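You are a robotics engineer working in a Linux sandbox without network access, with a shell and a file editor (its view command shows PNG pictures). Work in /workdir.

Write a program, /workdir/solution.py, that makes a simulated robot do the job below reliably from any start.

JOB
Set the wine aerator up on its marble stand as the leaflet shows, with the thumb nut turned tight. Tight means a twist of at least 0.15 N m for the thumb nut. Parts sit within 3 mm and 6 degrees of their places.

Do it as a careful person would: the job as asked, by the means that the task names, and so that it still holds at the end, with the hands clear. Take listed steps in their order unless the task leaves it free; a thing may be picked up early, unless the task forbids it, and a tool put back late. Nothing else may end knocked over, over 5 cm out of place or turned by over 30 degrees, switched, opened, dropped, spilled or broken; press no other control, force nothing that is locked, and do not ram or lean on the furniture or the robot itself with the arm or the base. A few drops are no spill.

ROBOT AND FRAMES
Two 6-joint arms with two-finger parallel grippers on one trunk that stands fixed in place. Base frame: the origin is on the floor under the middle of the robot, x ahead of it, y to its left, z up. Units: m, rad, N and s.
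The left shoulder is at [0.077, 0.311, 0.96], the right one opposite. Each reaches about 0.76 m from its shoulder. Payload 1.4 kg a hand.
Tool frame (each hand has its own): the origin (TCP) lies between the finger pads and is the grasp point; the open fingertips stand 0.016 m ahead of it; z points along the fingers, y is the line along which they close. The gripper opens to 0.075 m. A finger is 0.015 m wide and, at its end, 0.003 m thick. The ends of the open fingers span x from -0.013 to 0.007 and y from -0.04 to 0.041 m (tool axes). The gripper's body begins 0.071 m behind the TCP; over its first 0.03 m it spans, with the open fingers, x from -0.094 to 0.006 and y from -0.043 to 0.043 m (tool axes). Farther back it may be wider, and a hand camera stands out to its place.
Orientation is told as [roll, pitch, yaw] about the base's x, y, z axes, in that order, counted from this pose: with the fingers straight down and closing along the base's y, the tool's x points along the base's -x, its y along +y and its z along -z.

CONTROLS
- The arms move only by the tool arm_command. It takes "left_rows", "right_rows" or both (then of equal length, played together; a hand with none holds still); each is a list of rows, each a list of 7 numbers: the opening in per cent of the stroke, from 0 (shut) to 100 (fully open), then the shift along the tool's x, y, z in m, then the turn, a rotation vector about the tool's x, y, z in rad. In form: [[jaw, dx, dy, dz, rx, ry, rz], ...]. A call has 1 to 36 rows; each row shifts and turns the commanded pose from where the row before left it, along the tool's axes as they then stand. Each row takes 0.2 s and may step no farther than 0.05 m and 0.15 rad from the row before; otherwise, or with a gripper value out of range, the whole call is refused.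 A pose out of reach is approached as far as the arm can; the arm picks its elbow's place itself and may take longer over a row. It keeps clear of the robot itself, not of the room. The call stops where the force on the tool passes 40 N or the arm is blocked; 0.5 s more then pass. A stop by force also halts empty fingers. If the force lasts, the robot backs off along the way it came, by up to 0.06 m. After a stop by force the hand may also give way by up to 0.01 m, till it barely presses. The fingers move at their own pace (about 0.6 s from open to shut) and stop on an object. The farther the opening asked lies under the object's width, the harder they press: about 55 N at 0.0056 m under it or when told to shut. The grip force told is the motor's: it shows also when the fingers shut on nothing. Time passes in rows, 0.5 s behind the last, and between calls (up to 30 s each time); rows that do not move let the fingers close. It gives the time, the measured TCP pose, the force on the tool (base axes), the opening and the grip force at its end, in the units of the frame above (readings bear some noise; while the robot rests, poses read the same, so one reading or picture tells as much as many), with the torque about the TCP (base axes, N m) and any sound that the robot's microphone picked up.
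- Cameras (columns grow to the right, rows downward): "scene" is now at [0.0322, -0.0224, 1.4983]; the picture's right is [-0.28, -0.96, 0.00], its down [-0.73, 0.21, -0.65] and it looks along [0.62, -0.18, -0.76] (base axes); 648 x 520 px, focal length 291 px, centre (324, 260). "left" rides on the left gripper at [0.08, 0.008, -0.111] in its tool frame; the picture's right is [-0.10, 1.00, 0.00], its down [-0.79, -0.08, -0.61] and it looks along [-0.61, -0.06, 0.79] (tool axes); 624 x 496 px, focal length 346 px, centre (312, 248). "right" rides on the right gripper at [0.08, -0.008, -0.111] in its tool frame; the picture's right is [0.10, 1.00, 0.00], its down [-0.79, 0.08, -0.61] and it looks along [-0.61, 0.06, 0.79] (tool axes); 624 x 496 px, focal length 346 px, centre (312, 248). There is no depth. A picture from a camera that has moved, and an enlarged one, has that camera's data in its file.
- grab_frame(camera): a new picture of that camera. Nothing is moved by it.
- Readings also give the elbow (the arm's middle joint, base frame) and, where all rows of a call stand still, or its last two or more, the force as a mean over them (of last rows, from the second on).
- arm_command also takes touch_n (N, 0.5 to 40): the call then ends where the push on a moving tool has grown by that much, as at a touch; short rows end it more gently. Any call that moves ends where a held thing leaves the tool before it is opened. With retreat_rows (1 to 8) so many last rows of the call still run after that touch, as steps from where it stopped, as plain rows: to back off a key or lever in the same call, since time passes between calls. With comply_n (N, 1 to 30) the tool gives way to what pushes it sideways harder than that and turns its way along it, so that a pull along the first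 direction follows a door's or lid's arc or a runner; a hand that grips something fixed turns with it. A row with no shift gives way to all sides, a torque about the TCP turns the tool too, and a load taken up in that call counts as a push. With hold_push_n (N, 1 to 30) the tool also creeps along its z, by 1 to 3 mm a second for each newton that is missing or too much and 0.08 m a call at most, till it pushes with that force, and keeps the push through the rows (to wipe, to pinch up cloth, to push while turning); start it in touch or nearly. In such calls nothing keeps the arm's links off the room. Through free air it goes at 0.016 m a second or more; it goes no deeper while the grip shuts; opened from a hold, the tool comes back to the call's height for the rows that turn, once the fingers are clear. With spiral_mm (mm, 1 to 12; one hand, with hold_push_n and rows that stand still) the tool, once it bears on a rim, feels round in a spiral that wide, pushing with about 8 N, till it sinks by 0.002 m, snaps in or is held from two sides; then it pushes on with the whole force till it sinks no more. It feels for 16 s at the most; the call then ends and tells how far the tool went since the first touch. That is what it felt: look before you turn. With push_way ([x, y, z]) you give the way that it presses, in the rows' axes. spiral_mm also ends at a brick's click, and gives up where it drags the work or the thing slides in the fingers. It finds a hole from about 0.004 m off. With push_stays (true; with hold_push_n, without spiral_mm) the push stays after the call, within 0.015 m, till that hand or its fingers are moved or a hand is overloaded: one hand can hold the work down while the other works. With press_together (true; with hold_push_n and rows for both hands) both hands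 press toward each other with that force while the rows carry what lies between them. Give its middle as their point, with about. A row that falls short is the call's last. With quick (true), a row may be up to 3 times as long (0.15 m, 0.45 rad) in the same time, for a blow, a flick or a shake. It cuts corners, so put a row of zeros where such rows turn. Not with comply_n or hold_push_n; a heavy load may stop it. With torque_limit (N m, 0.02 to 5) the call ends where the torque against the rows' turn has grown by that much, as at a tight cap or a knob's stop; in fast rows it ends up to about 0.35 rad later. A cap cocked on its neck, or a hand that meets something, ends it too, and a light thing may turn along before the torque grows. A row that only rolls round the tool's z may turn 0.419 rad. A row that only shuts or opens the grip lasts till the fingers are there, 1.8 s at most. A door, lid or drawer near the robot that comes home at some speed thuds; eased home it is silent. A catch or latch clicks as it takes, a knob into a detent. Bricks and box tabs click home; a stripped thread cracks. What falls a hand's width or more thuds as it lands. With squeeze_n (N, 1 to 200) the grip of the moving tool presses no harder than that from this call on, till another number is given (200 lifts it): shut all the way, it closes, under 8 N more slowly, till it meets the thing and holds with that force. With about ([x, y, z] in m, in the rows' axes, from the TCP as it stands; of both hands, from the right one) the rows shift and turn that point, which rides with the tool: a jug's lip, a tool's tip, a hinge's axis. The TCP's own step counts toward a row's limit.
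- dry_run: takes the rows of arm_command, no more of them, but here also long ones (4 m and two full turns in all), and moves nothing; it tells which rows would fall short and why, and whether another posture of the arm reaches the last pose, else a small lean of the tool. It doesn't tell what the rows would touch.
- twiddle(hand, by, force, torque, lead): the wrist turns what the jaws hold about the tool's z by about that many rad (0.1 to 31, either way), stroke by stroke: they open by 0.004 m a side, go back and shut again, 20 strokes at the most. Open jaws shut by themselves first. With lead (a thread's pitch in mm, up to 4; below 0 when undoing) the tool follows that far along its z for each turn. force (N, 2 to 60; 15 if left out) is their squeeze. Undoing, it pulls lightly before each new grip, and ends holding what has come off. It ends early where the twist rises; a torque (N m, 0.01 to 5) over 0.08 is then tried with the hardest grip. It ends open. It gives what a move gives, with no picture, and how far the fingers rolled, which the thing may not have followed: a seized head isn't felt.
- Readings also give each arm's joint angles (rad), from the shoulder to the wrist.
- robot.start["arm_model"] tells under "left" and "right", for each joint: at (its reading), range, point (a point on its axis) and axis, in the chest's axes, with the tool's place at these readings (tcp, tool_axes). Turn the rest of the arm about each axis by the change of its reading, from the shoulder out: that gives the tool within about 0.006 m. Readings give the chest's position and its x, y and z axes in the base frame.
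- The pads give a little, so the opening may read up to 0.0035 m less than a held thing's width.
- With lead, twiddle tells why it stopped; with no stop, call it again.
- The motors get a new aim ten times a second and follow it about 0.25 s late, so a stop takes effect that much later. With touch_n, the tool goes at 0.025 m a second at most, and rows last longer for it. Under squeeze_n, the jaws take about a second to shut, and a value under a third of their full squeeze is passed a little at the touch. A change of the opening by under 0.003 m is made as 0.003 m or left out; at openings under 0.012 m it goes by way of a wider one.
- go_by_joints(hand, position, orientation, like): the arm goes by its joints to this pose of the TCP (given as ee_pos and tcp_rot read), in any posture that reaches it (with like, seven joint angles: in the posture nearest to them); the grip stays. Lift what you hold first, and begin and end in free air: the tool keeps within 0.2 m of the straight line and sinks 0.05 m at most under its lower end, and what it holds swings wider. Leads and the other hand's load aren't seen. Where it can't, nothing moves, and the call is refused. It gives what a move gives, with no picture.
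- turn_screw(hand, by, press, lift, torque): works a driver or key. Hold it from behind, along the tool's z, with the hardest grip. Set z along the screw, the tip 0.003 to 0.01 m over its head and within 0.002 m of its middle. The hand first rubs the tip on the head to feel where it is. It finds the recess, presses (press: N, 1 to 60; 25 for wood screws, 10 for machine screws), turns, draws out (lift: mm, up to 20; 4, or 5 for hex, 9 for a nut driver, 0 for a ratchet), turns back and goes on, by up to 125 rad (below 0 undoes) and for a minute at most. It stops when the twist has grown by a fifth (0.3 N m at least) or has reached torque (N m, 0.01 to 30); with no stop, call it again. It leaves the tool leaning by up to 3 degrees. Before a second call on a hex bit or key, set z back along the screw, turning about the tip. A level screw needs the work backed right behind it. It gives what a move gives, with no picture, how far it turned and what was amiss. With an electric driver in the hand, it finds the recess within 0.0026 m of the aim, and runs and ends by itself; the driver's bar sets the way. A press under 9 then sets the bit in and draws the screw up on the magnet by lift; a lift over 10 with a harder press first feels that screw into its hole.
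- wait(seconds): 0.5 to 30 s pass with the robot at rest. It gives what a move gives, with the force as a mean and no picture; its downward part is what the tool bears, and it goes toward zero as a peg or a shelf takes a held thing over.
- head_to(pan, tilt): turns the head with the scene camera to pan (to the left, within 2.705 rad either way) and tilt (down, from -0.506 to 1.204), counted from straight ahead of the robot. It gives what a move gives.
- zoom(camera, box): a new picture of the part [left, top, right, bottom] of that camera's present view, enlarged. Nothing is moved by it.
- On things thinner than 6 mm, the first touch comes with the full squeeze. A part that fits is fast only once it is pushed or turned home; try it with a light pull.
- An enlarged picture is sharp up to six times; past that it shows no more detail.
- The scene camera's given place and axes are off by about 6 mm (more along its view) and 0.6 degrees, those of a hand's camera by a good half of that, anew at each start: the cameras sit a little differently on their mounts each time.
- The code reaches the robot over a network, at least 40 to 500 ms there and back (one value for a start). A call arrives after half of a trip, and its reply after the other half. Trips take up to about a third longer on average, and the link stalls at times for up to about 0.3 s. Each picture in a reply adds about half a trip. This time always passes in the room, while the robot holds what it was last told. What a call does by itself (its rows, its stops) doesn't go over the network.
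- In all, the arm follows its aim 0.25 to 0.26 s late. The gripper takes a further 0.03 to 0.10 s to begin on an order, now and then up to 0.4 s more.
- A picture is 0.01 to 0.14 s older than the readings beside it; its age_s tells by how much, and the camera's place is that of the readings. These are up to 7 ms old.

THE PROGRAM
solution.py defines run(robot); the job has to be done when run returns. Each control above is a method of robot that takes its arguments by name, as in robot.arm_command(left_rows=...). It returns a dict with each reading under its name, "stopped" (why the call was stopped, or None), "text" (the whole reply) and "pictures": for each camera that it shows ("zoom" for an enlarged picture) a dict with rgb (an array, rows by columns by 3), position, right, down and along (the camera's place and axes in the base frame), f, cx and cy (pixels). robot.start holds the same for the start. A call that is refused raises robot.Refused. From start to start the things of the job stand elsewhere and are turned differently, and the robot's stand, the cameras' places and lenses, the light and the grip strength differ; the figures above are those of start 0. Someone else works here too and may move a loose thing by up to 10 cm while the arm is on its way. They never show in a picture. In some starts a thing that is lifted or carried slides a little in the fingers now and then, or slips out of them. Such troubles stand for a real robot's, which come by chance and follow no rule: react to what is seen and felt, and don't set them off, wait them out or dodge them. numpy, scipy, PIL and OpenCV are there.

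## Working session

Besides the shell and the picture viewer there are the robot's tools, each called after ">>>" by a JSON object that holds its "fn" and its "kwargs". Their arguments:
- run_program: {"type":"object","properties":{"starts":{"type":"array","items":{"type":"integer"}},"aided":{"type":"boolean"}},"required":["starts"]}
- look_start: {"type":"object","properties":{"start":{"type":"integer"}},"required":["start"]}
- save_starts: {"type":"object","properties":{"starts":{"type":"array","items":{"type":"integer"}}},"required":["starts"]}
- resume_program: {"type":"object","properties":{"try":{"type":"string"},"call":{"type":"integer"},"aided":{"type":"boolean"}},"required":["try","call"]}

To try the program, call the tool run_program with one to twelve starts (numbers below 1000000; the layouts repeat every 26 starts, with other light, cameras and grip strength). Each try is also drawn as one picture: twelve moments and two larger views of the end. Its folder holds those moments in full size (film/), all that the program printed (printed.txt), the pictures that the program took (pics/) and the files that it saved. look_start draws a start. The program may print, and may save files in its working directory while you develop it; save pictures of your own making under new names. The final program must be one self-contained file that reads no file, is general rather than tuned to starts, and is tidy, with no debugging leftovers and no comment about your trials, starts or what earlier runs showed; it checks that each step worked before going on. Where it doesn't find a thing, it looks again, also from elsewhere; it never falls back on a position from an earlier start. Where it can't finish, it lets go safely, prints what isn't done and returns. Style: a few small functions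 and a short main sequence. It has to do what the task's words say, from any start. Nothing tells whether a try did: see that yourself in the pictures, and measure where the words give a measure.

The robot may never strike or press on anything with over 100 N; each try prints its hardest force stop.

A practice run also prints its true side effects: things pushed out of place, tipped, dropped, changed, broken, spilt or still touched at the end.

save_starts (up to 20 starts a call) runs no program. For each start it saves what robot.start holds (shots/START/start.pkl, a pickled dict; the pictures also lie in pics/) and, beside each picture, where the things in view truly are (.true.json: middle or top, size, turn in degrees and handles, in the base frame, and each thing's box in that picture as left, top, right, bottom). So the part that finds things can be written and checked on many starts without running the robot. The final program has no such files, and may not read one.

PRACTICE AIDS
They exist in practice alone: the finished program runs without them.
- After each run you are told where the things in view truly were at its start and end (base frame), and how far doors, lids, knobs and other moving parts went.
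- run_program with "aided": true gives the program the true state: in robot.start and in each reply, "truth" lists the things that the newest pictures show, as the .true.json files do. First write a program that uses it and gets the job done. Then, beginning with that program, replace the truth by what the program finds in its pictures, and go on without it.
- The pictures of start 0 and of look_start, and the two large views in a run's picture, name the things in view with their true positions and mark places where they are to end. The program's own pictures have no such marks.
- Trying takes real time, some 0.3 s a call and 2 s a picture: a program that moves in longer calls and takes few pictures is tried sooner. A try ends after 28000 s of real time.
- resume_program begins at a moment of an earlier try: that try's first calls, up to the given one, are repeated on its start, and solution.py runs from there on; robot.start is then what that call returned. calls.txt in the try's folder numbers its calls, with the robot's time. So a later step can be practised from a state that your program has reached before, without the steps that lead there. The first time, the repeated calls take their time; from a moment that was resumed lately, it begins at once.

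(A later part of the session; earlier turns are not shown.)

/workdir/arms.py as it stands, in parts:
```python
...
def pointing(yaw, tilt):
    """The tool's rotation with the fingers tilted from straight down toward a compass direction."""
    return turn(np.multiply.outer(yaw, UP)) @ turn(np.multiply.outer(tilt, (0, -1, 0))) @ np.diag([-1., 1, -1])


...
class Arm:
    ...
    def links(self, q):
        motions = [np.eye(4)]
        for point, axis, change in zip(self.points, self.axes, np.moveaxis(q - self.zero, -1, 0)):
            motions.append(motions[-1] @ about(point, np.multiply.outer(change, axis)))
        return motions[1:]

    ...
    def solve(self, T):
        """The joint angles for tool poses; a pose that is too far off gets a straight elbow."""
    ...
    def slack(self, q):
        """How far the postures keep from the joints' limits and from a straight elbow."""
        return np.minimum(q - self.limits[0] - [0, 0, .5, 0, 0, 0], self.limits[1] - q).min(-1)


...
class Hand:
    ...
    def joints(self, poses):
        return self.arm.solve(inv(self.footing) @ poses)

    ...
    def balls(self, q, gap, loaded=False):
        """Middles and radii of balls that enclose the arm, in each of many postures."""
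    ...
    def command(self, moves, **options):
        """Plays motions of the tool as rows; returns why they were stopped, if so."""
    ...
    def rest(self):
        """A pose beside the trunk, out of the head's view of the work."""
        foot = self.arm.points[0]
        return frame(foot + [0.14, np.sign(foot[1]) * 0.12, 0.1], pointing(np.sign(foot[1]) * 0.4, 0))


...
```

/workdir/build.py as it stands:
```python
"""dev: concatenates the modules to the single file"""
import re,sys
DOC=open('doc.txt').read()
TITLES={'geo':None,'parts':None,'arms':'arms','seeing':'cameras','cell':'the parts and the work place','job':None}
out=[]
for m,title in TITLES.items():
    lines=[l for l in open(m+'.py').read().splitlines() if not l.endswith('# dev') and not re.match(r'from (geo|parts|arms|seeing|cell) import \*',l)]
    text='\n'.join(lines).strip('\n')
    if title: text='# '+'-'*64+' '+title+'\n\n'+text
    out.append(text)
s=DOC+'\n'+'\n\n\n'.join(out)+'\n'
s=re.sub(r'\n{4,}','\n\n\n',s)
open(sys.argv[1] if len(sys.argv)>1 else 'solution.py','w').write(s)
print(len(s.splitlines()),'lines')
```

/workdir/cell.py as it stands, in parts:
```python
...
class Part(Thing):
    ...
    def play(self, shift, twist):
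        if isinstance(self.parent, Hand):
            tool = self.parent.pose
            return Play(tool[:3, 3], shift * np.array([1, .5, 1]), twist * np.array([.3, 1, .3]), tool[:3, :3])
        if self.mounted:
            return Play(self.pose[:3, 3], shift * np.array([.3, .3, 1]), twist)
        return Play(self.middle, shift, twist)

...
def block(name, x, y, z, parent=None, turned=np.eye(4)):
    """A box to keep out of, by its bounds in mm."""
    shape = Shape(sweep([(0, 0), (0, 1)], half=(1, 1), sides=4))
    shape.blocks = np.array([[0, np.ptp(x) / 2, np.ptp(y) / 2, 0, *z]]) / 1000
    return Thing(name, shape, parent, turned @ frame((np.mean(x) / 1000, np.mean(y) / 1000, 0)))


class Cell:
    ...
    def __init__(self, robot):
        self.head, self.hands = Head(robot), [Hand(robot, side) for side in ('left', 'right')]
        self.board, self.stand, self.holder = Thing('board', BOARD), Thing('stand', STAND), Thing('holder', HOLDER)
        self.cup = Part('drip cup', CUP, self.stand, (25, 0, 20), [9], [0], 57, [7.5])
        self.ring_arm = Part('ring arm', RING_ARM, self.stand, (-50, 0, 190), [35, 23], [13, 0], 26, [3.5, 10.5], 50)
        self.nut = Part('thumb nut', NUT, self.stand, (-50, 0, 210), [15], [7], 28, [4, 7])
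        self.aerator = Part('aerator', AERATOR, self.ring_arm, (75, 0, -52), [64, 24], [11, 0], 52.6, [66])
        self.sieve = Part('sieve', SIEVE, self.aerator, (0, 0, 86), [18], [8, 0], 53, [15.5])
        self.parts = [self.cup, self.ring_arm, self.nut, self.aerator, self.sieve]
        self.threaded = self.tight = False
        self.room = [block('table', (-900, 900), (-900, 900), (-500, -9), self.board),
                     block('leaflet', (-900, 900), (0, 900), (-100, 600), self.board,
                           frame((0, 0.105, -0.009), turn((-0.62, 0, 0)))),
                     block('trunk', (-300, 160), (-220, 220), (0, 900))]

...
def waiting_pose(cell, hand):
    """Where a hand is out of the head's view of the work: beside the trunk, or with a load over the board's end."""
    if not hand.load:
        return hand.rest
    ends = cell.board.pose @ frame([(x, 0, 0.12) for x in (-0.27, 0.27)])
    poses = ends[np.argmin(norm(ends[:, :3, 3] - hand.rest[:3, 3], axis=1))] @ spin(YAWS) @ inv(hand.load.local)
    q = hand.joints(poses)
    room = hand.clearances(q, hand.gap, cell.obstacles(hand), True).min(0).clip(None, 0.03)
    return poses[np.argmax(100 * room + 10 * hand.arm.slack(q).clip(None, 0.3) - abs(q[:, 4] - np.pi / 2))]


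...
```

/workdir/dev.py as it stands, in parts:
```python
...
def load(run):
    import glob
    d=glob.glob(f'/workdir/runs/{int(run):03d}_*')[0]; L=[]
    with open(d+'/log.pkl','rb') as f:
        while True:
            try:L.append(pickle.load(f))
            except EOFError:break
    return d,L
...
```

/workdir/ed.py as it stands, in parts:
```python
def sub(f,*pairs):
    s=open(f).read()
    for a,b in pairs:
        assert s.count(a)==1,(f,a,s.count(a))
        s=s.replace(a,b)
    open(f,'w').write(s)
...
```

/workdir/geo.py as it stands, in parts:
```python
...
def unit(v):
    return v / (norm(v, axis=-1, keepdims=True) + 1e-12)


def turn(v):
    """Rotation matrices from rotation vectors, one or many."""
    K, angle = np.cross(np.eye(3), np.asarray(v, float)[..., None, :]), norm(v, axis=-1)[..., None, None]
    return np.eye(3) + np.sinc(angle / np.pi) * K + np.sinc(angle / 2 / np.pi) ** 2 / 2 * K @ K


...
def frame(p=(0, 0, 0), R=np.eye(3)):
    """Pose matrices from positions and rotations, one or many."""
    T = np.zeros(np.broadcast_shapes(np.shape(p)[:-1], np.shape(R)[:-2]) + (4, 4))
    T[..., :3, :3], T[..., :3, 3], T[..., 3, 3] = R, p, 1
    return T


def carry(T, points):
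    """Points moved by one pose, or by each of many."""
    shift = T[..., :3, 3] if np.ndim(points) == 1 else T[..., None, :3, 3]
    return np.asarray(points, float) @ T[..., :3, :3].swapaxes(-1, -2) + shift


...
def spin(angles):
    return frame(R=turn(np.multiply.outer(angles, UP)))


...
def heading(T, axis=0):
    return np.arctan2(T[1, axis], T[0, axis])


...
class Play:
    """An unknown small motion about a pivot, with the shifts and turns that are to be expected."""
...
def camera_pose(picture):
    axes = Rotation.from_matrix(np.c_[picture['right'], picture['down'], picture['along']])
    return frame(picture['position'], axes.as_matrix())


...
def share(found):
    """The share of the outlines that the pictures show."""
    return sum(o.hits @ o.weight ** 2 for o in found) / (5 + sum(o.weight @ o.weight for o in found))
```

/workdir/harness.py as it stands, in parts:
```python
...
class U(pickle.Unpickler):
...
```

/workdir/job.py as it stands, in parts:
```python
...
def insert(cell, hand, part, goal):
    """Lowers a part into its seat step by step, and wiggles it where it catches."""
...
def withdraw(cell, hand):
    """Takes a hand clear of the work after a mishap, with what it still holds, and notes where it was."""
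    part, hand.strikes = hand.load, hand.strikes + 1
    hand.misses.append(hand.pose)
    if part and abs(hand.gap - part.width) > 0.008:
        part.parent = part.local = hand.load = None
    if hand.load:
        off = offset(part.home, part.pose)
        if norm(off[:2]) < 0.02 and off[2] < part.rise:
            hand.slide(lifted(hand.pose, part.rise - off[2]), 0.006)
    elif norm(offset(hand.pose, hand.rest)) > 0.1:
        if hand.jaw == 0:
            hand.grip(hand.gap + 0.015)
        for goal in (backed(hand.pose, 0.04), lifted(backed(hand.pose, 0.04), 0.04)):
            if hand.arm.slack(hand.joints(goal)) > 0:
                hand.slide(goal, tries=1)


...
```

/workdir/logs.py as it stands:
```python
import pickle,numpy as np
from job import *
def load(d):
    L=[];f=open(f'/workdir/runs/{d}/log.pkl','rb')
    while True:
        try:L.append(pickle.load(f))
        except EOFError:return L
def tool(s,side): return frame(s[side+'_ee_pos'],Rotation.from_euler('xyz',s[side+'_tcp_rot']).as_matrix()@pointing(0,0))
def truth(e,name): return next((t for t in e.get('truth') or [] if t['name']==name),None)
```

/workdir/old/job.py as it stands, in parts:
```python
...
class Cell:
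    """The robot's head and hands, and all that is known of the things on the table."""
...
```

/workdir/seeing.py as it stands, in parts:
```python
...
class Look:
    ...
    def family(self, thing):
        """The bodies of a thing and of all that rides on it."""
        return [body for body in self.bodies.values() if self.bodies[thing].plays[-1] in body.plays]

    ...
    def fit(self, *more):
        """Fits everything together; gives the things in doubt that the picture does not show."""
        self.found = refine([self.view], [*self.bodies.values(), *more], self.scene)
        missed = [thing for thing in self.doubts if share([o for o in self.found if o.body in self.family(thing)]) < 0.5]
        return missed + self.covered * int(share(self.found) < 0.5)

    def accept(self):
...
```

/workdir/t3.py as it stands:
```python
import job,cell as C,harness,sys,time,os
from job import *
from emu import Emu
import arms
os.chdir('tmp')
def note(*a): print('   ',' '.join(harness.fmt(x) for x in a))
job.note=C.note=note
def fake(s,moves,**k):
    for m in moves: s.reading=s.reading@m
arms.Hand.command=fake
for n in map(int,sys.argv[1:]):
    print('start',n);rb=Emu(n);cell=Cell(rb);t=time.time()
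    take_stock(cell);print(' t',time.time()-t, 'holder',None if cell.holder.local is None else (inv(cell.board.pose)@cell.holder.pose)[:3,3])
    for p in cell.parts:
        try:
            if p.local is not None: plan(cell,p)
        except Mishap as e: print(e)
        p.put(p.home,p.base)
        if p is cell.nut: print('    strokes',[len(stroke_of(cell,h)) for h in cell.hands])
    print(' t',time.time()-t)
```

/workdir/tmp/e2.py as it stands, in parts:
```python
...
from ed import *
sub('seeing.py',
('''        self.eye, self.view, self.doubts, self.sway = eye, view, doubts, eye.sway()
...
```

View /workdir/runs/022_start54/film.png

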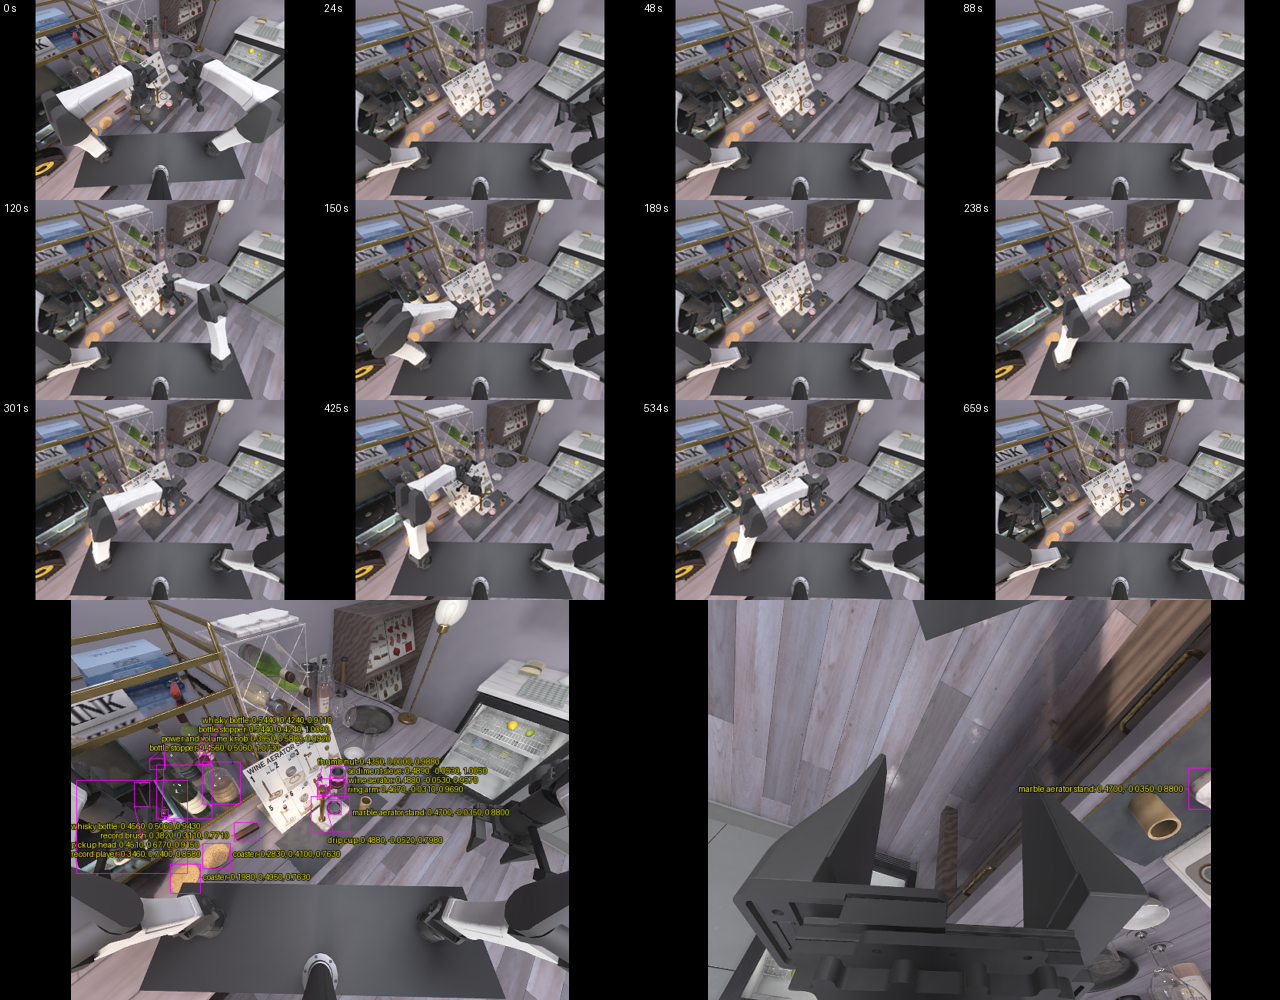

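```bash
cd /workdir && python - <<'EOF'
import sys; sys.path.insert(0,'/workdir')
from job import *
import json,glob
def pic(f):
    p=json.load(open(f[:-4]+'.json')); p['rgb']=cv2.imread(f)[:,:,::-1].copy(); return p
print(json.load(open('runs/022_start54/pics/005_scene.json')))
ims=[]
for d,b,yaw in (('runs/022_start54',(0.437,-0.058),-45),('runs/022_start52',(0.468,0.0),-90)):
    f=sorted(glob.glob(d+'/pics/*_scene.png'))[1]; im=cv2.imread(f)
    ims.append(cv2.resize(im[:330,:420],None,fx=1.9,fy=1.9,interpolation=cv2.INTER_CUBIC))
cv2.imwrite('tmp/m.png',np.hstack(ims))
EOF
cat dev.py | head -40
```

```text
{'position': [0.0301, 0.0001, 1.4915], 'right': [0.001, -1.0, 0.0], 'down': [-0.8136, -0.0008, -0.5814], 'along': [0.5814, 0.0006, -0.8136], 'f': 246.9, 'cx': 324.0, 'cy': 260.0, 'age_s': 0.106}
import sys,pickle,time,numpy as np
from kin import *
np.set_printoptions(precision=4,suppress=True,linewidth=160)
class Rec:
    """Wraps robot, logs every reply to log.pkl."""
    def __init__(s,robot):
        s.r=robot; s.start=robot.start; s.Refused=robot.Refused; s.log=[]; s.last=dict(robot.start); s.tag=''
        s._add('start',{},robot.start)
    def _add(s,n,k,r):
        e={a:b for a,b in r.items() if a!='pictures'}
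        e['pictures']={a:{x:y for x,y in p.items() if x!='rgb'} for a,p in r.get('pictures',{}).items()}
        e['call']=n;e['args']=k;e['tag']=s.tag;e['n']=len(s.log)
        s.last.update({a:b for a,b in r.items() if a not in('pictures',)})
        e['state']={a:b for a,b in s.last.items() if a not in('text','arm_model','pictures')}
        s.log.append(e)
        with open('log.pkl','ab') as f: pickle.dump(e,f)
    def __getattr__(s,n):
        def f(**k):
            r=getattr(s.r,n)(**k); s._add(n,k,r); return r
        return f
def load(run):
    import glob
    d=glob.glob(f'/workdir/runs/{int(run):03d}_*')[0]; L=[]
    with open(d+'/log.pkl','rb') as f:
        while True:
            try:L.append(pickle.load(f))
            except EOFError:break
    return d,L
def pose(rb,side): return np.array(rb.last[side+'_ee_pos']),rpy2R(rb.last[side+'_tcp_rot'])
def rows_to(p0,R0,p1,R1,jaw,step=0.025,turn=0.1):
    w=logR(R0.T@R1); n=int(max(1,np.ceil(max(np.linalg.norm(p1-p0)/step,np.linalg.norm(w)/turn))))
    return [[jaw,*map(float,(R0@rv(w*i/n)).T@(p1-p0)/n),*map(float,w/n)] for i in range(n)]
JAW={'left':100,'right':100}
def move(rb,side,p,R=None,jaw=None,step=0.025,turn=0.1,**k):
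    p0,R0=pose(rb,side)
    if jaw is not None: JAW[side]=jaw
    rows=rows_to(p0,R0,np.array(p,float),R0 if R is None else R,JAW[side],step,turn)
    for i in range(0,len(rows),36):
        r=rb.arm_command(**{side+'_rows':rows[i:i+36]},**k)
        if r['stopped']: print('STOP',r['stopped']);break
```

View /workdir/tmp/m.png

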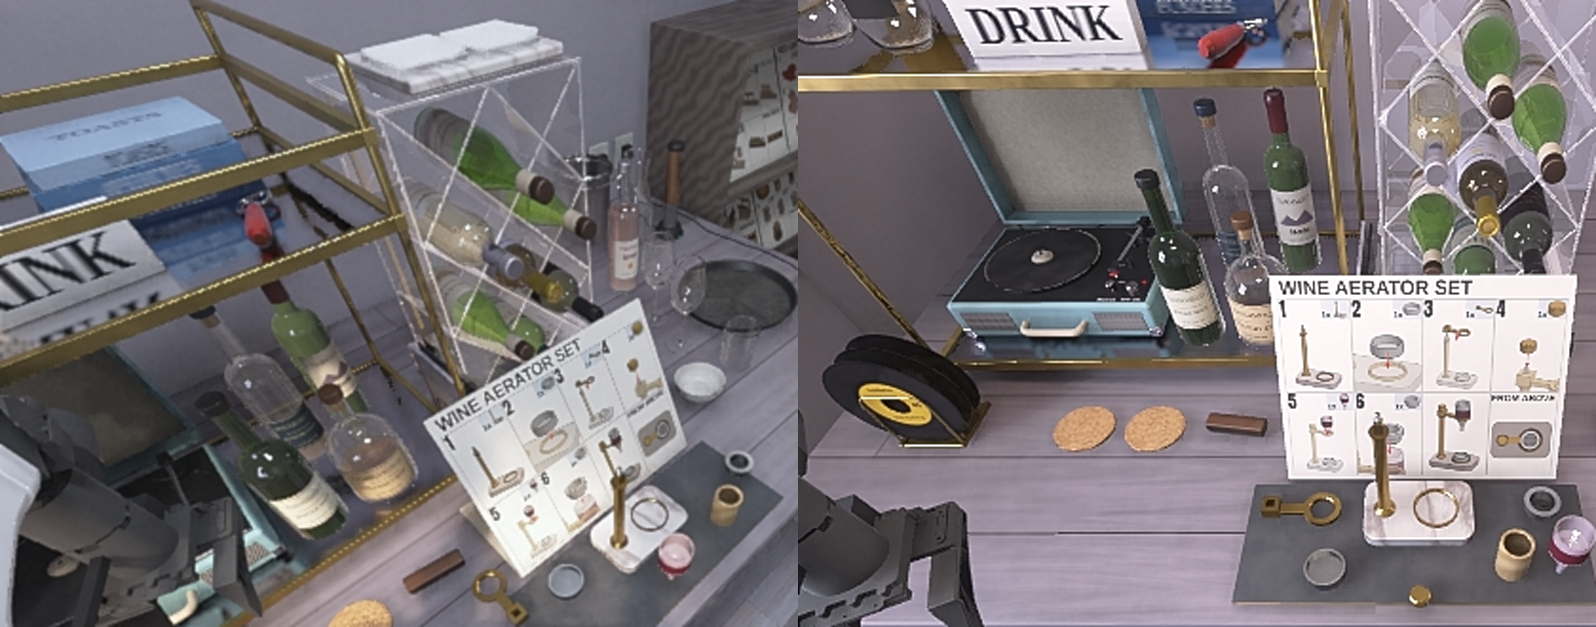

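```bash
cd /workdir && python - <<'EOF'
import sys; sys.path.insert(0,'/workdir')
from job import *
import json,glob
np.set_printoptions(precision=3,suppress=True)
def ray(d,u,leaf,yaw):
    f=sorted(glob.glob(d+'/pics/*_scene.png'))[1]; p=json.load(open(f[:-4]+'.json'))
    T=inv(frame((*leaf,0.769))@spin(np.radians(yaw))@frame((0,-0.21,0)))@camera_pose(p)
    return T[:3,3],unit(T[:3,:3]@[(u[0]/1.9-p['cx'])/p['f'],(u[1]/1.9-p['cy'])/p['f'],1])
A=('runs/022_start54',(0.592,0.083),-45);B=('runs/022_start52',(0.678,-0.01),-90)
def tri(ua,ub):
    (p,a),(q,b)=ray(A[0],ua,*A[1:]),ray(B[0],ub,*B[1:])
    s=np.linalg.lstsq(np.c_[a,-b],q-p,rcond=None)[0]; print(p+a*s[0],q+b*s[1])
tri((403,222),(1322-798,78))
tri((642,298),(1577-798,276))
for u in ((250,600),(450,480)):
    p,a=ray(A[0],u,*A[1:]); print('foot',p+a*(0.03-p[2])/a[2])
for u in ((403,222),(372,140),(100,345),(100,215),(340,62),(100,90)):
    p,a=ray(A[0],u,*A[1:]); print(u,p+a*(0.33-p[1])/a[1])
EOF
cat > wall.py <<'EOF'
"""dev: how far behind the board's middle the arm gets, high up"""
import sys,glob,os
from logs import *
import harness
np.set_printoptions(precision=3,suppress=True)
for d in sorted(glob.glob(f'runs/{sys.argv[1]}_start*')):
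    c=harness.U(open(sorted(glob.glob(d+'/ck_*.pkl'))[0],'rb')).load()[1][0]; L=load(os.path.basename(d)); best=(-1,)
    for a,b in zip(L,L[1:]):
        if b['call']!='arm_command': continue
        h=c.hands['left_rows' not in b['args']]; T=[tool(a['state'],h.side)]
        if len(b['args'][h.side+'_rows'])<5 or 'torque_limit' in b['args']: continue
        for r in b['args'][h.side+'_rows']: T.append(T[-1]@frame(r[1:4],turn(r[4:])))
        m,r=h.balls(h.arm.solve(np.array(T))+h.errors[:6],0.075); m=carry(inv(c.board.pose),m.reshape(-1,3)).reshape(m.shape)
        y=np.where(m[...,2]+r>0.3,m[...,1]+r,-1); k=np.unravel_index(y.argmax(),y.shape)
        best=max(best,(y.max().round(3),b['n'],h.side,k[1],tuple(m[k].round(3))))
    h=c.hands[0]; m,r=h.balls(h.joints(h.rest),.075); m=carry(inv(c.board.pose),m)
    m0,_=h.balls(h.arm.zero,.075); m0=carry(inv(c.board.pose),m0)
    print(d[14:],round(np.degrees(heading(c.board.pose))),*best[:4],np.array(best[4]),'rest',(m[:,1]+r).max().round(3),'start',(m0[:,1]+r).max().round(3))
EOF
OPENBLAS_NUM_THREADS=1 python wall.py 020; OPENBLAS_NUM_THREADS=1 python wall.py 022
```

```text
[-0.113  0.322  0.469] [-0.113  0.322  0.468]
[0.205 0.236 0.273] [0.205 0.237 0.274]
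foot [-0.537  0.364  0.03 ]
foot [-0.184  0.344  0.03 ]
(403, 222) [-0.11   0.33   0.465]
(372, 140) [-0.112  0.33   0.545]
(100, 345) [-0.416  0.33   0.458]
(100, 215) [-0.348  0.33   0.546]
(340, 62) [-0.116  0.33   0.604]
(100, 90) [-0.295  0.33   0.615]
11 -46 0.282 397 left 34 [-0.395  0.282  0.383] rest 0.254 start 0.102
28 -44 0.324 75 left 5 [-0.405  0.281  0.427] rest 0.314 start 0.079
29 -90 0.137 211 right 5 [0.101 0.094 0.419] rest -0.147 start -0.064
30 -45 0.286 122 left 34 [-0.461  0.286  0.361] rest 0.264 start 0.04
31 -90 0.163 25 right 127 [-0.009  0.163  0.304] rest -0.143 start -0.077
32 -45 0.253 1 left 34 [-0.384  0.253  0.401] rest 0.211 start 0.139
33 -90 0.131 60 left 126 [-0.198  0.131  0.314] rest -0.193 start -0.146
34 -45 0.312 102 left 5 [-0.522  0.269  0.415] rest 0.311 start 0.085
35 -91 0.133 354 right 76 [0.082 0.133 0.309] rest -0.148 start -0.077
36 -90 0.147 332 right 117 [0.252 0.147 0.3  ] rest -0.081 start 0.017
37 -46 0.26 1 left 5 [-0.436  0.217  0.415] rest 0.26 start 0.103
38 -90 0.187 93 left 126 [-0.119  0.187  0.398] rest -0.138 start -0.079
11 -46 0.267 109 left 5 [-0.335  0.224  0.431] rest 0.254 start 0.104
29 -90 0.137 147 right 5 [0.101 0.094 0.419] rest -0.147 start -0.065
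31 -90 0.139 27 right 5 [0.081 0.096 0.294] rest -0.143 start -0.078
37 -46 0.265 317 left 5 [-0.442  0.222  0.413] rest 0.26 start 0.101
38 -90 0.134 355 left 5 [-0.149  0.091  0.387] rest -0.138 start -0.087
52 -90 0.133 294 left 5 [-0.145  0.09   0.385] rest -0.142 start -0.064
54 -46 0.328 114 left 5 [-0.397  0.285  0.433] rest 0.309 start 0.081
63 -45 0.275 102 left 5 [-0.343  0.232  0.43 ] rest 0.265 start 0.038
```

```bash
cd /workdir && cat > tmp/rest.py <<'EOF'
import sys; sys.path.insert(0,'/workdir')
from job import *
import pickle,json
np.set_printoptions(precision=3,suppress=True,linewidth=170)
class R: pass
S=[]
for n in range(12):
    R.start=pickle.load(open(f'/workdir/shots/{n}/start.pkl','rb')); 
    t={t['name']:t for t in json.load(open(f'/workdir/shots/{n}/pics/000_scene.true.json'))['things']}
    st=t['marble aerator stand']; B=frame((*st['centre'][:2],0.769))@spin(np.radians(st['yaw']))@frame((-.005,-.04,0))
    S.append((Cell(R),B)); print(n,B[:2,3],st['yaw'],R.start['left_ee_pos'],R.start['right_ee_pos'],R.start['left_joint angles'][:2])
head=np.array([.03,0,1.49])
for d,yaw,tilt in (((.14,.12,.1),.4,0),((.17,.03,.08),.2,0),((.17,.03,.08),.2,.2),((.19,.03,.06),.15,.3),((.18,0,.06),0,.25),((.18,.05,.06),.27,.25),((.2,.05,.04),.25,.4)):
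    Y=[];O=[]
    for c,B in S:
        for h in c.hands:
            foot=h.arm.points[0]; s=np.sign(foot[1]); T=frame(foot+np.multiply(d,[1,s,1]),pointing(s*yaw,tilt)); q=h.joints(T)
            m,r=h.balls(q,.075); Y.append((carry(inv(B),m)[:,1]+r).max())
            P=carry(B,[(x,y,0) for x in np.linspace(-.3,.3,13) for y in (-.13,0,.12)]); w=unit(P-head)
            rel=m-head; miss=norm(rel[None]-(rel@w.T).T[...,None]*w[:,None],axis=2)-r; O.append(miss.min())
    L=h.arm.links(q); el=carry(L[2],h.arm.points[2]); up=h.arm.points[1]+np.linspace(0,1,10)[:,None]*(el-h.arm.points[1])
    self=(norm(m[6:,None]-np.r_[up,[foot]],axis=2)-r[6:,None]).min()
    print(d,yaw,tilt,'q',q,'slack %.2f maxy %.3f view %.3f self %.3f'%(h.arm.slack(q),max(Y),min(O),self))
EOF
python tmp/rest.py
```

```text
0 [ 0.468 -0.   ] -90.0 [0.26, 0.4591, 1.0016] [0.2588, -0.4603, 1.0016] [-0.574, 0.072]
1 [0.418 0.05 ] -90.0 [0.2836, 0.1781, 1.003] [0.2717, -0.4454, 1.0012] [0.429, 0.082]
2 [ 0.437 -0.058] -45.0 [0.2652, 0.0705, 1.0032] [0.3067, -0.1349, 1.0032] [0.747, 0.258]
3 [ 0.465 -0.068] -90.0 [0.2717, 0.4457, 1.0003] [0.2829, -0.1792, 1.0031] [-0.515, 0.082]
4 [ 0.508 -0.058] -45.0 [0.2573, 0.0897, 1.0033] [0.2511, -0.4751, 1.0025] [0.714, 0.185]
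5 [ 0.468 -0.   ] -90.0 [0.2595, 0.4597, 1.001] [0.3125, -0.1213, 1.0032] [-0.578, 0.07]
6 [0.437 0.083] -45.0 [0.2635, 0.207, 1.0343] [0.2871, -0.4188, 1.0025] [0.361, -0.016]
7 [0.517 0.02 ] -86.0 [0.2579, 0.0924, 1.0043] [0.2654, -0.4536, 1.0026] [0.712, 0.182]
8 [ 0.458 -0.085] -45.0 [0.2704, 0.0454, 1.0033] [0.3245, -0.2255, 1.0032] [0.787, 0.344]
9 [0.464 0.041] -90.0 [0.3117, 0.1191, 1.0036] [0.2675, -0.4532, 1.0021] [0.546, 0.29]
10 [0.418 0.05 ] -90.0 [0.3037, 0.1371, 1.0035] [0.2718, -0.4455, 1.0018] [0.511, 0.227]
11 [0.435 0.01 ] -45.0 [0.3052, 0.1349, 1.0037] [0.2592, -0.0895, 1.0033] [0.517, 0.236]
(0.14, 0.12, 0.1) 0.4 0 q [-0.65  -0.162  1.818  1.485  1.571 -0.249] slack 0.05 maxy 0.313 view 0.113 self 0.096
(0.17, 0.03, 0.08) 0.2 0 q [-0.18  -0.209  1.936  1.414  1.571  0.02 ] slack 0.12 maxy 0.257 view 0.020 self 0.077
(0.17, 0.03, 0.08) 0.2 0.2 q [-0.176 -0.393  2.047  1.288  1.576  0.024] slack 0.25 maxy 0.231 view 0.021 self 0.074
(0.19, 0.03, 0.06) 0.15 0.3 q [-0.157 -0.421  2.15   1.113  1.569 -0.006] slack 0.42 maxy 0.239 view 0.019 self 0.075
(0.18, 0, 0.06) 0 0.25 q [-0.    -0.422  2.146  1.168  1.571  0.   ] slack 0.37 maxy 0.214 view 0.003 self 0.068
(0.18, 0.05, 0.06) 0.27 0.25 q [-0.271 -0.395  2.13   1.156  1.571 -0.001] slack 0.38 maxy 0.248 view 0.030 self 0.075
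(0.2, 0.05, 0.04) 0.25 0.4 q [-0.245 -0.468  2.272  0.938  1.573  0.005] slack 0.60 maxy 0.251 view 0.028 self 0.071
```

```bash
cd /workdir && cat > tmp/e3.py <<'EOF'
import sys; sys.path.insert(0,'/workdir')
from ed import *
sub('arms.py',
('''        """A pose beside the trunk, out of the head's view of the work."""''','''        """A pose close before the shoulder, out of the head's view of the work."""'''),
("frame(foot + [0.14, np.sign(foot[1]) * 0.12, 0.1], pointing(np.sign(foot[1]) * 0.4, 0))","frame(foot + [0.17, np.sign(foot[1]) * 0.03, 0.09], pointing(np.sign(foot[1]) * 0.18, 0.25))"))
sub('cell.py',
("""                     block('trunk',""","""                     block('shelf', (-900, 900), (280, 900), (0, 1200), self.board),
                     block('trunk',"""),
("return Play(self.middle, shift, twist)","return Play(self.middle, shift * np.array([1, 1, .5]), twist)"),
("beside the trunk, or with a load","at rest, or with a load"))
sub('seeing.py',
("""        missed = [thing for thing in self.doubts if share([o for o in self.found if o.body in self.family(thing)]) < 0.5]
""","""        missed = [thing for thing in self.doubts
                  if share([o for o in self.found if o.body in self.family(thing)]) < (0.5 if thing.ROCKS else 0.4)]
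"""))
sub('job.py',
("""    hand.misses.append(hand.pose)
""","""    hand.misses.append(hand.pose)
    hand.command(np.eye(4)[None])
"""))
EOF
python tmp/e3.py; python build.py; (for n in "0 1 2" "3 4 5" "6 7 8" "9 10 11"; do OPENBLAS_NUM_THREADS=1 python t3.py $n > "tmp/t3_${n// /_}.txt" 2>&1 & done; wait); cat tmp/t3_0_1_2.txt tmp/t3_3_4_5.txt tmp/t3_6_7_8.txt tmp/t3_9_10_11.txt | grep -v "found\|seat\|^ t " | sed 's/    plan //; s/np.int64//g; s/ False//' | tr '\n' '|' | sed 's/|start/\nstart/g; s/holder \[[^|]*//g'
```

```text
1370 lines
start 0|drip cup right 1.101 (9,2)|ring arm left 0.5037 (1,9)|thumb nut left 0.7179 (3,9)|    strokes [25, 21]|aerator right 0.4174 (9,4)|sieve right 0.5128 (9,4)
start 1|drip cup right 1.258 (10,3)|ring arm left 0.4827 (1,7)|thumb nut left 0.7013 (0,5)|    strokes [27, 23]|aerator right 0.3272 (8,4)|sieve right 0.5894 (2,3)
start 2|drip cup right 1.389 (5,1)|ring arm left 1.234 (0,3)|thumb nut right 0.8207 (9,7)|    strokes [27, 25]|aerator right 0.5801 (5,4)|sieve right 0.4682 (4,3)
start 3|drip cup right 1.186 (7,3)|ring arm left 1.691 (2,5) True|thumb nut right 0.7599 (9,9)|    strokes [23, 23]|aerator right 0.2928 (7,4)|sieve right 0.4604 (8,3)
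start 4|drip cup right 1.331 (5,3)|ring arm right 0.497 (1,9)|thumb nut left 0.7065 (0,9)|    strokes [23, 23]|aerator right 0.7897 (3,4)|sieve right 0.4526 (4,4)
start 5|drip cup right 1.142 (7,2)|ring arm left 0.5696 (1,9)|thumb nut left 0.7364 (7,9)|    strokes [25, 21]|aerator right 0.3172 (9,4)|sieve right 0.4951 (7,3)
start 6|drip cup left 1.43 (21,0)|ring arm left 0.6744 (0,3)|thumb nut right 0.8939 (8,9)|    strokes [27, 19]|aerator left 0.3184 (0,3)|sieve right 0.8694 (6,4)
start 7|drip cup left 1.162 (3,3)|ring arm left 0.5476 (1,9)|thumb nut left 0.7792 (6,9)|    strokes [23, 15]|aerator right 0.7914 (8,4)|sieve right 0.8345 (2,4)
start 8|drip cup right 1.689 (12,0)|ring arm right 0.4091 (1,7)|thumb nut left 0.7285 (23,9)|    strokes [23, 25]|aerator right 0.5886 (3,4)|sieve right 0.4467 (4,4)
start 9|drip cup right 1.133 (9,3)|ring arm left 0.5068 (1,7)|thumb nut left 0.847 (5,7)|    strokes [25, 17]|aerator right 0.3511 (7,4)|sieve right 0.6098 (3,4)
start 10|drip cup left 1.14 (4,1)|ring arm left 0.479 (1,7)|thumb nut left 0.7886 (3,7)|    strokes [27, 21]|aerator right 0.2748 (8,4)|sieve left 0.4423 (2,3)
start 11|drip cup right 3.342 (7,1)|ring arm left 1.956 (3,3) True|thumb nut right 0.9614 (8,7)|    strokes [27, 25]|aerator left 0.3314 (0,3)|sieve right 0.5658 (6,4)|
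```

>>> {"fn": "run_program", "kwargs": {"starts": [56,58,60,53]}}

```text
start 56: the program ran to its end; ended at 547 s after 395 calls; force stops 0; side effects: none; picture: runs/023_start56/film.png
truly, at the start (base frame, m): marble aerator stand middle [0.54, -0.033, 0.88], turned -45.0 degrees; drip cup middle [0.383, 0.019, 0.778], turned 165.0 degrees; ring arm middle [0.423, 0.098, 0.779], turned -45.0 degrees; wine aerator middle [0.581, -0.266, 0.819], turned 30.0 degrees; sediment sieve middle [0.483, -0.167, 0.781], turned -60.0 degrees; thumb nut middle [0.404, -0.08, 0.778], turned -110.0 degrees; black work board middle [0.508, -0.058, 0.796], turned -45.0 degrees; record brush middle [0.452, 0.311, 0.771], turned -53.0 degrees; coaster middle [0.353, 0.41, 0.763], turned -35.0 degrees; aerator leaflet middle [0.663, 0.083, 0.893], turned -45.0 degrees
truly, at the end (base frame, m): marble aerator stand middle [0.538, -0.03, 0.88], turned -44.0 degrees; drip cup middle [0.557, -0.047, 0.798], turned -180.0 degrees; ring arm middle [0.535, -0.026, 0.969], turned -44.0 degrees; wine aerator middle [0.557, -0.047, 0.957], turned 48.0 degrees; sediment sieve middle [0.558, -0.048, 1.005], turned -43.0 degrees; thumb nut middle [0.502, 0.004, 0.988], turned -121.0 degrees; coaster middle [0.353, 0.41, 0.763], turned -35.0 degrees; coaster middle [0.269, 0.495, 0.763], turned -45.0 degrees; record brush middle [0.452, 0.311, 0.771], turned -53.0 degrees; bottle stopper middle [0.527, 0.506, 1.073], turned -35.0 degrees; whisky bottle middle [0.527, 0.506, 0.943], turned -35.0 degrees; power and volume knob middle [0.466, 0.588, 0.892], turned to -0.0 degrees (shut 0.0, open 240.0); bottle stopper middle [0.615, 0.425, 1.009], turned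 -57.0 degrees; whisky bottle middle [0.615, 0.425, 0.911], turned -57.0 degrees
truly, parts that move: middle table drawer slides from 0 (shut) to 330 (open) mm: 0 at the start, 0 to 0 on the way, 0 at the end; speed knob turns from 0 (shut) to 60 (open) degrees: 60 at the start, 60 to 60 on the way, 60 at the end; power and volume knob turns from 0 (shut) to 240 (open) degrees: -0 at the start, -0 to -0 on the way, -0 at the end

start 58: the program ran to its end; ended at 597 s after 382 calls; force stops 0; side effects: none; picture: runs/023_start58/film.png
truly, at the start (base frame, m): marble aerator stand middle [0.469, 0.108, 0.88], turned -45.0 degrees; drip cup middle [0.323, 0.063, 0.778], turned 137.0 degrees; ring arm middle [0.352, 0.239, 0.779], turned -45.0 degrees; wine aerator middle [0.433, -0.017, 0.819], turned -174.0 degrees; sediment sieve middle [0.574, -0.103, 0.781], turned 138.0 degrees; thumb nut middle [0.276, 0.18, 0.778], turned 129.0 degrees; black work board middle [0.437, 0.084, 0.796], turned -45.0 degrees; aerator leaflet middle [0.592, 0.225, 0.893], turned -45.0 degrees; record brush middle [0.382, 0.453, 0.771], turned -53.0 degrees; middle table drawer middle [0.504, 0.151, 0.639], slid to 0.0 (shut 0.0, open 0.33); screw cap middle [0.692, 0.302, 1.127], turned 135.0 degrees
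truly, at the end (base frame, m): marble aerator stand middle [0.47, 0.108, 0.88], turned -45.0 degrees; drip cup middle [0.488, 0.09, 0.798], turned -149.0 degrees; ring arm middle [0.466, 0.111, 0.969], turned -46.0 degrees; wine aerator middle [0.487, 0.089, 0.957], turned -173.0 degrees; sediment sieve middle [0.486, 0.088, 1.005], turned 138.0 degrees; thumb nut middle [0.434, 0.143, 0.988], turned 93.0 degrees; record brush middle [0.382, 0.453, 0.771], turned -53.0 degrees; coaster middle [0.283, 0.552, 0.763], turned -35.0 degrees; bottle stopper middle [0.544, 0.566, 1.009], turned -57.0 degrees; bottle stopper middle [0.456, 0.647, 1.073], turned -35.0 degrees; coaster middle [0.198, 0.636, 0.763], turned -45.0 degrees; whisky bottle middle [0.456, 0.647, 0.943], turned -35.0 degrees; aerator leaflet middle [0.592, 0.225, 0.893], turned -45.0 degrees; black work board middle [0.437, 0.083, 0.796], turned -45.0 degrees; whisky bottle middle [0.544, 0.566, 0.911], turned -57.0 degrees
truly, parts that move: middle table drawer slides from 0 (shut) to 330 (open) mm: 0 at the start, 0 to 0 on the way, 0 at the end; power and volume knob turns from 0 (shut) to 240 (open) degrees: -0 at the start, -0 to -0 on the way, -0 at the end
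A step failed: stopped in row 4 (left hand): the held thing left the tool; the commanded pose is now the measured one

start 60: the program ran to its end; ended at 586 s after 378 calls; force stops 0; side effects: none; picture: runs/023_start60/film.png
truly, at the start (base frame, m): marble aerator stand middle [0.49, -0.06, 0.88], turned -45.0 degrees; drip cup middle [0.331, -0.036, 0.778], turned -45.0 degrees; ring arm middle [0.373, 0.071, 0.779], turned -45.0 degrees; wine aerator middle [0.471, -0.193, 0.819], turned -83.0 degrees; sediment sieve middle [0.575, -0.308, 0.781], turned 120.0 degrees; thumb nut middle [0.367, -0.089, 0.778], turned 38.0 degrees; black work board middle [0.459, -0.085, 0.796], turned -45.0 degrees; record brush middle [0.417, 0.276, 0.771], turned -53.0 degrees; aerator leaflet middle [0.628, 0.048, 0.893], turned -45.0 degrees; coaster middle [0.318, 0.375, 0.763], turned -35.0 degrees
truly, at the end (base frame, m): marble aerator stand middle [0.492, -0.058, 0.88], turned -46.0 degrees; drip cup middle [0.509, -0.077, 0.798], turned -40.0 degrees; ring arm middle [0.488, -0.054, 0.969], turned -46.0 degrees; wine aerator middle [0.509, -0.076, 0.957], turned -101.0 degrees; sediment sieve middle [0.509, -0.076, 1.005], turned 133.0 degrees; thumb nut middle [0.457, -0.022, 0.988], turned 19.0 degrees; coaster middle [0.318, 0.375, 0.763], turned -35.0 degrees; coaster middle [0.233, 0.46, 0.763], turned -45.0 degrees; bottle stopper middle [0.491, 0.47, 1.073], turned -35.0 degrees; record brush middle [0.417, 0.276, 0.771], turned -53.0 degrees; whisky bottle middle [0.491, 0.47, 0.943], turned -35.0 degrees; bottle stopper middle [0.58, 0.389, 1.009], turned -57.0 degrees; whisky bottle middle [0.58, 0.389, 0.911],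 turned -57.0 degrees; black work board middle [0.459, -0.084, 0.796], turned -45.0 degrees; record player middle [0.382, 0.704, 0.858], turned -45.0 degrees
truly, parts that move: middle table drawer slides from 0 (shut) to 330 (open) mm: 0 at the start, 0 to 0 on the way, 0 at the end; power and volume knob turns from 0 (shut) to 240 (open) degrees: -0 at the start, -0 to -0 on the way, -0 at the end; pickup head turns from -9 (shut) to 2 (open) degrees: -4.1 at the start, -4.1 to -4.1 on the way, -4.1 at the end; speed knob turns from 0 (shut) to 60 (open) degrees: 60 at the start, 60 to 60 on the way, 60 at the end
A step failed: the drip cup is not where it was

start 53: the program ran to its end; ended at 605 s after 350 calls; force stops 0; side effects: none; picture: runs/023_start53/film.png
truly, at the start (base frame, m): marble aerator stand middle [0.458, 0.045, 0.88], turned -90.0 degrees; drip cup middle [0.363, 0.175, 0.778], turned -90.0 degrees; ring arm middle [0.468, 0.22, 0.779], turned -90.0 degrees; wine aerator middle [0.423, -0.083, 0.819], turned -113.0 degrees; sediment sieve middle [0.364, -0.206, 0.78], turned 53.0 degrees; thumb nut middle [0.307, 0.108, 0.772], turned 19.0 degrees; black work board middle [0.418, 0.05, 0.796], turned -90.0 degrees; aerator leaflet middle [0.628, 0.04, 0.893], turned -90.0 degrees; dip dish middle [0.62, -0.31, 0.78], turned -90.0 degrees; middle table drawer middle [0.513, 0.05, 0.639], slid to 0.0 (shut 0.0, open 0.33)
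truly, at the end (base frame, m): marble aerator stand middle [0.461, 0.044, 0.88], turned -91.0 degrees; drip cup middle [0.461, 0.019, 0.798], turned -150.0 degrees; ring arm middle [0.461, 0.049, 0.969], turned -91.0 degrees; wine aerator middle [0.46, 0.02, 0.957], turned -98.0 degrees; sediment sieve middle [0.46, 0.02, 1.005], turned 164.0 degrees; thumb nut middle [0.462, 0.094, 0.988], turned -91.0 degrees; black work board middle [0.419, 0.049, 0.796], turned -90.0 degrees
truly, parts that move: middle table drawer slides from 0 (shut) to 330 (open) mm: 0 at the start, 0 to 0 on the way, 0 at the end; left table drawer slides from 0 (shut) to 330 (open) mm: 0 at the start, 0 to 0 on the way, 0 at the end; right table drawer slides from 0 (shut) to 330 (open) mm: 0 at the start, 0 to 0 on the way, 0 at the end
```

```bash
cd /workdir && mkdir -p old/v23 && cp geo.py parts.py arms.py seeing.py cell.py job.py solution.py old/v23/ && cat > nut.py <<'EOF'
"""dev: the nut's true turn against the stand over the last strokes and at the end"""
import sys,glob,os
from logs import *
for d in sorted(sum([glob.glob(f'runs/{r}_start*') for r in sys.argv[1:]],[])):
    L=load(os.path.basename(d)); ys=[]; T={}
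    stops=[e['n'] for e in L if e.get('stopped') and 'torque' in e['stopped']]
    if not stops: continue
    out=[]
    for e in L:
        for t in e.get('truth') or []: T[t['name']]=t
        y=lambda: (T['thumb nut']['yaw']-T['marble aerator stand']['yaw'])%360
        if e['n'] in stops:
            s='left' if 'left_rows' in e['args'] else 'right'; out.append(f"stop@{y():.0f}(T{e[s+'_torque'][2]:.2f})")
        if e['n']-2 in stops: out.append(f"open@{y():.0f}")
    print(d[5:],*out,f'end@{y():.0f}')
EOF
python nut.py 020 022
```

```text
020_start11 stop@305(T-0.20) open@305 stop@306(T-0.24) open@306 end@306
020_start28 stop@303(T-0.13) open@303 stop@304(T-0.32) open@304 end@305
020_start29 stop@327(T-0.15) open@327 stop@327(T-0.25) open@327 end@327
020_start30 stop@283(T-0.20) open@283 stop@283(T-0.33) open@283 end@283
020_start31 stop@316(T-0.10) open@316 stop@312(T-0.13) open@312 end@312
020_start32 stop@132(T-0.14) open@132 stop@132(T-0.18) open@132 end@132
020_start33 stop@334(T-0.11) open@334 stop@332(T-0.22) open@332 end@332
020_start34 stop@72(T-0.15) open@72 stop@65(T-0.14) open@65 end@65
020_start35 stop@239(T-0.22) open@239 stop@241(T-0.20) open@241 end@241
020_start36 stop@40(T-0.08) open@40 stop@38(T-0.23) open@38 end@38
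020_start38 stop@262(T-0.09) open@262 stop@262(T-0.23) open@262 end@262
022_start11 stop@305(T-0.13) open@305 stop@309(T-0.32) open@309 end@309
022_start29 stop@317(T-0.10) open@317 stop@318(T-0.17) open@318 end@318
022_start31 stop@319(T-0.15) open@319 stop@314(T-0.12) open@314 end@314
022_start37 stop@304(T-0.13) open@304 stop@304(T-0.20) open@304 end@304
022_start38 stop@260(T-0.17) open@260 stop@261(T-0.23) open@261 end@261
022_start52 stop@257(T-0.23) open@257 stop@258(T-0.24) open@258 end@258
022_start54 stop@304(T-0.12) open@304 stop@304(T-0.22) open@304 end@304
022_start63 stop@304(T-0.14) open@304 stop@302(T-0.14) open@302 end@302
```

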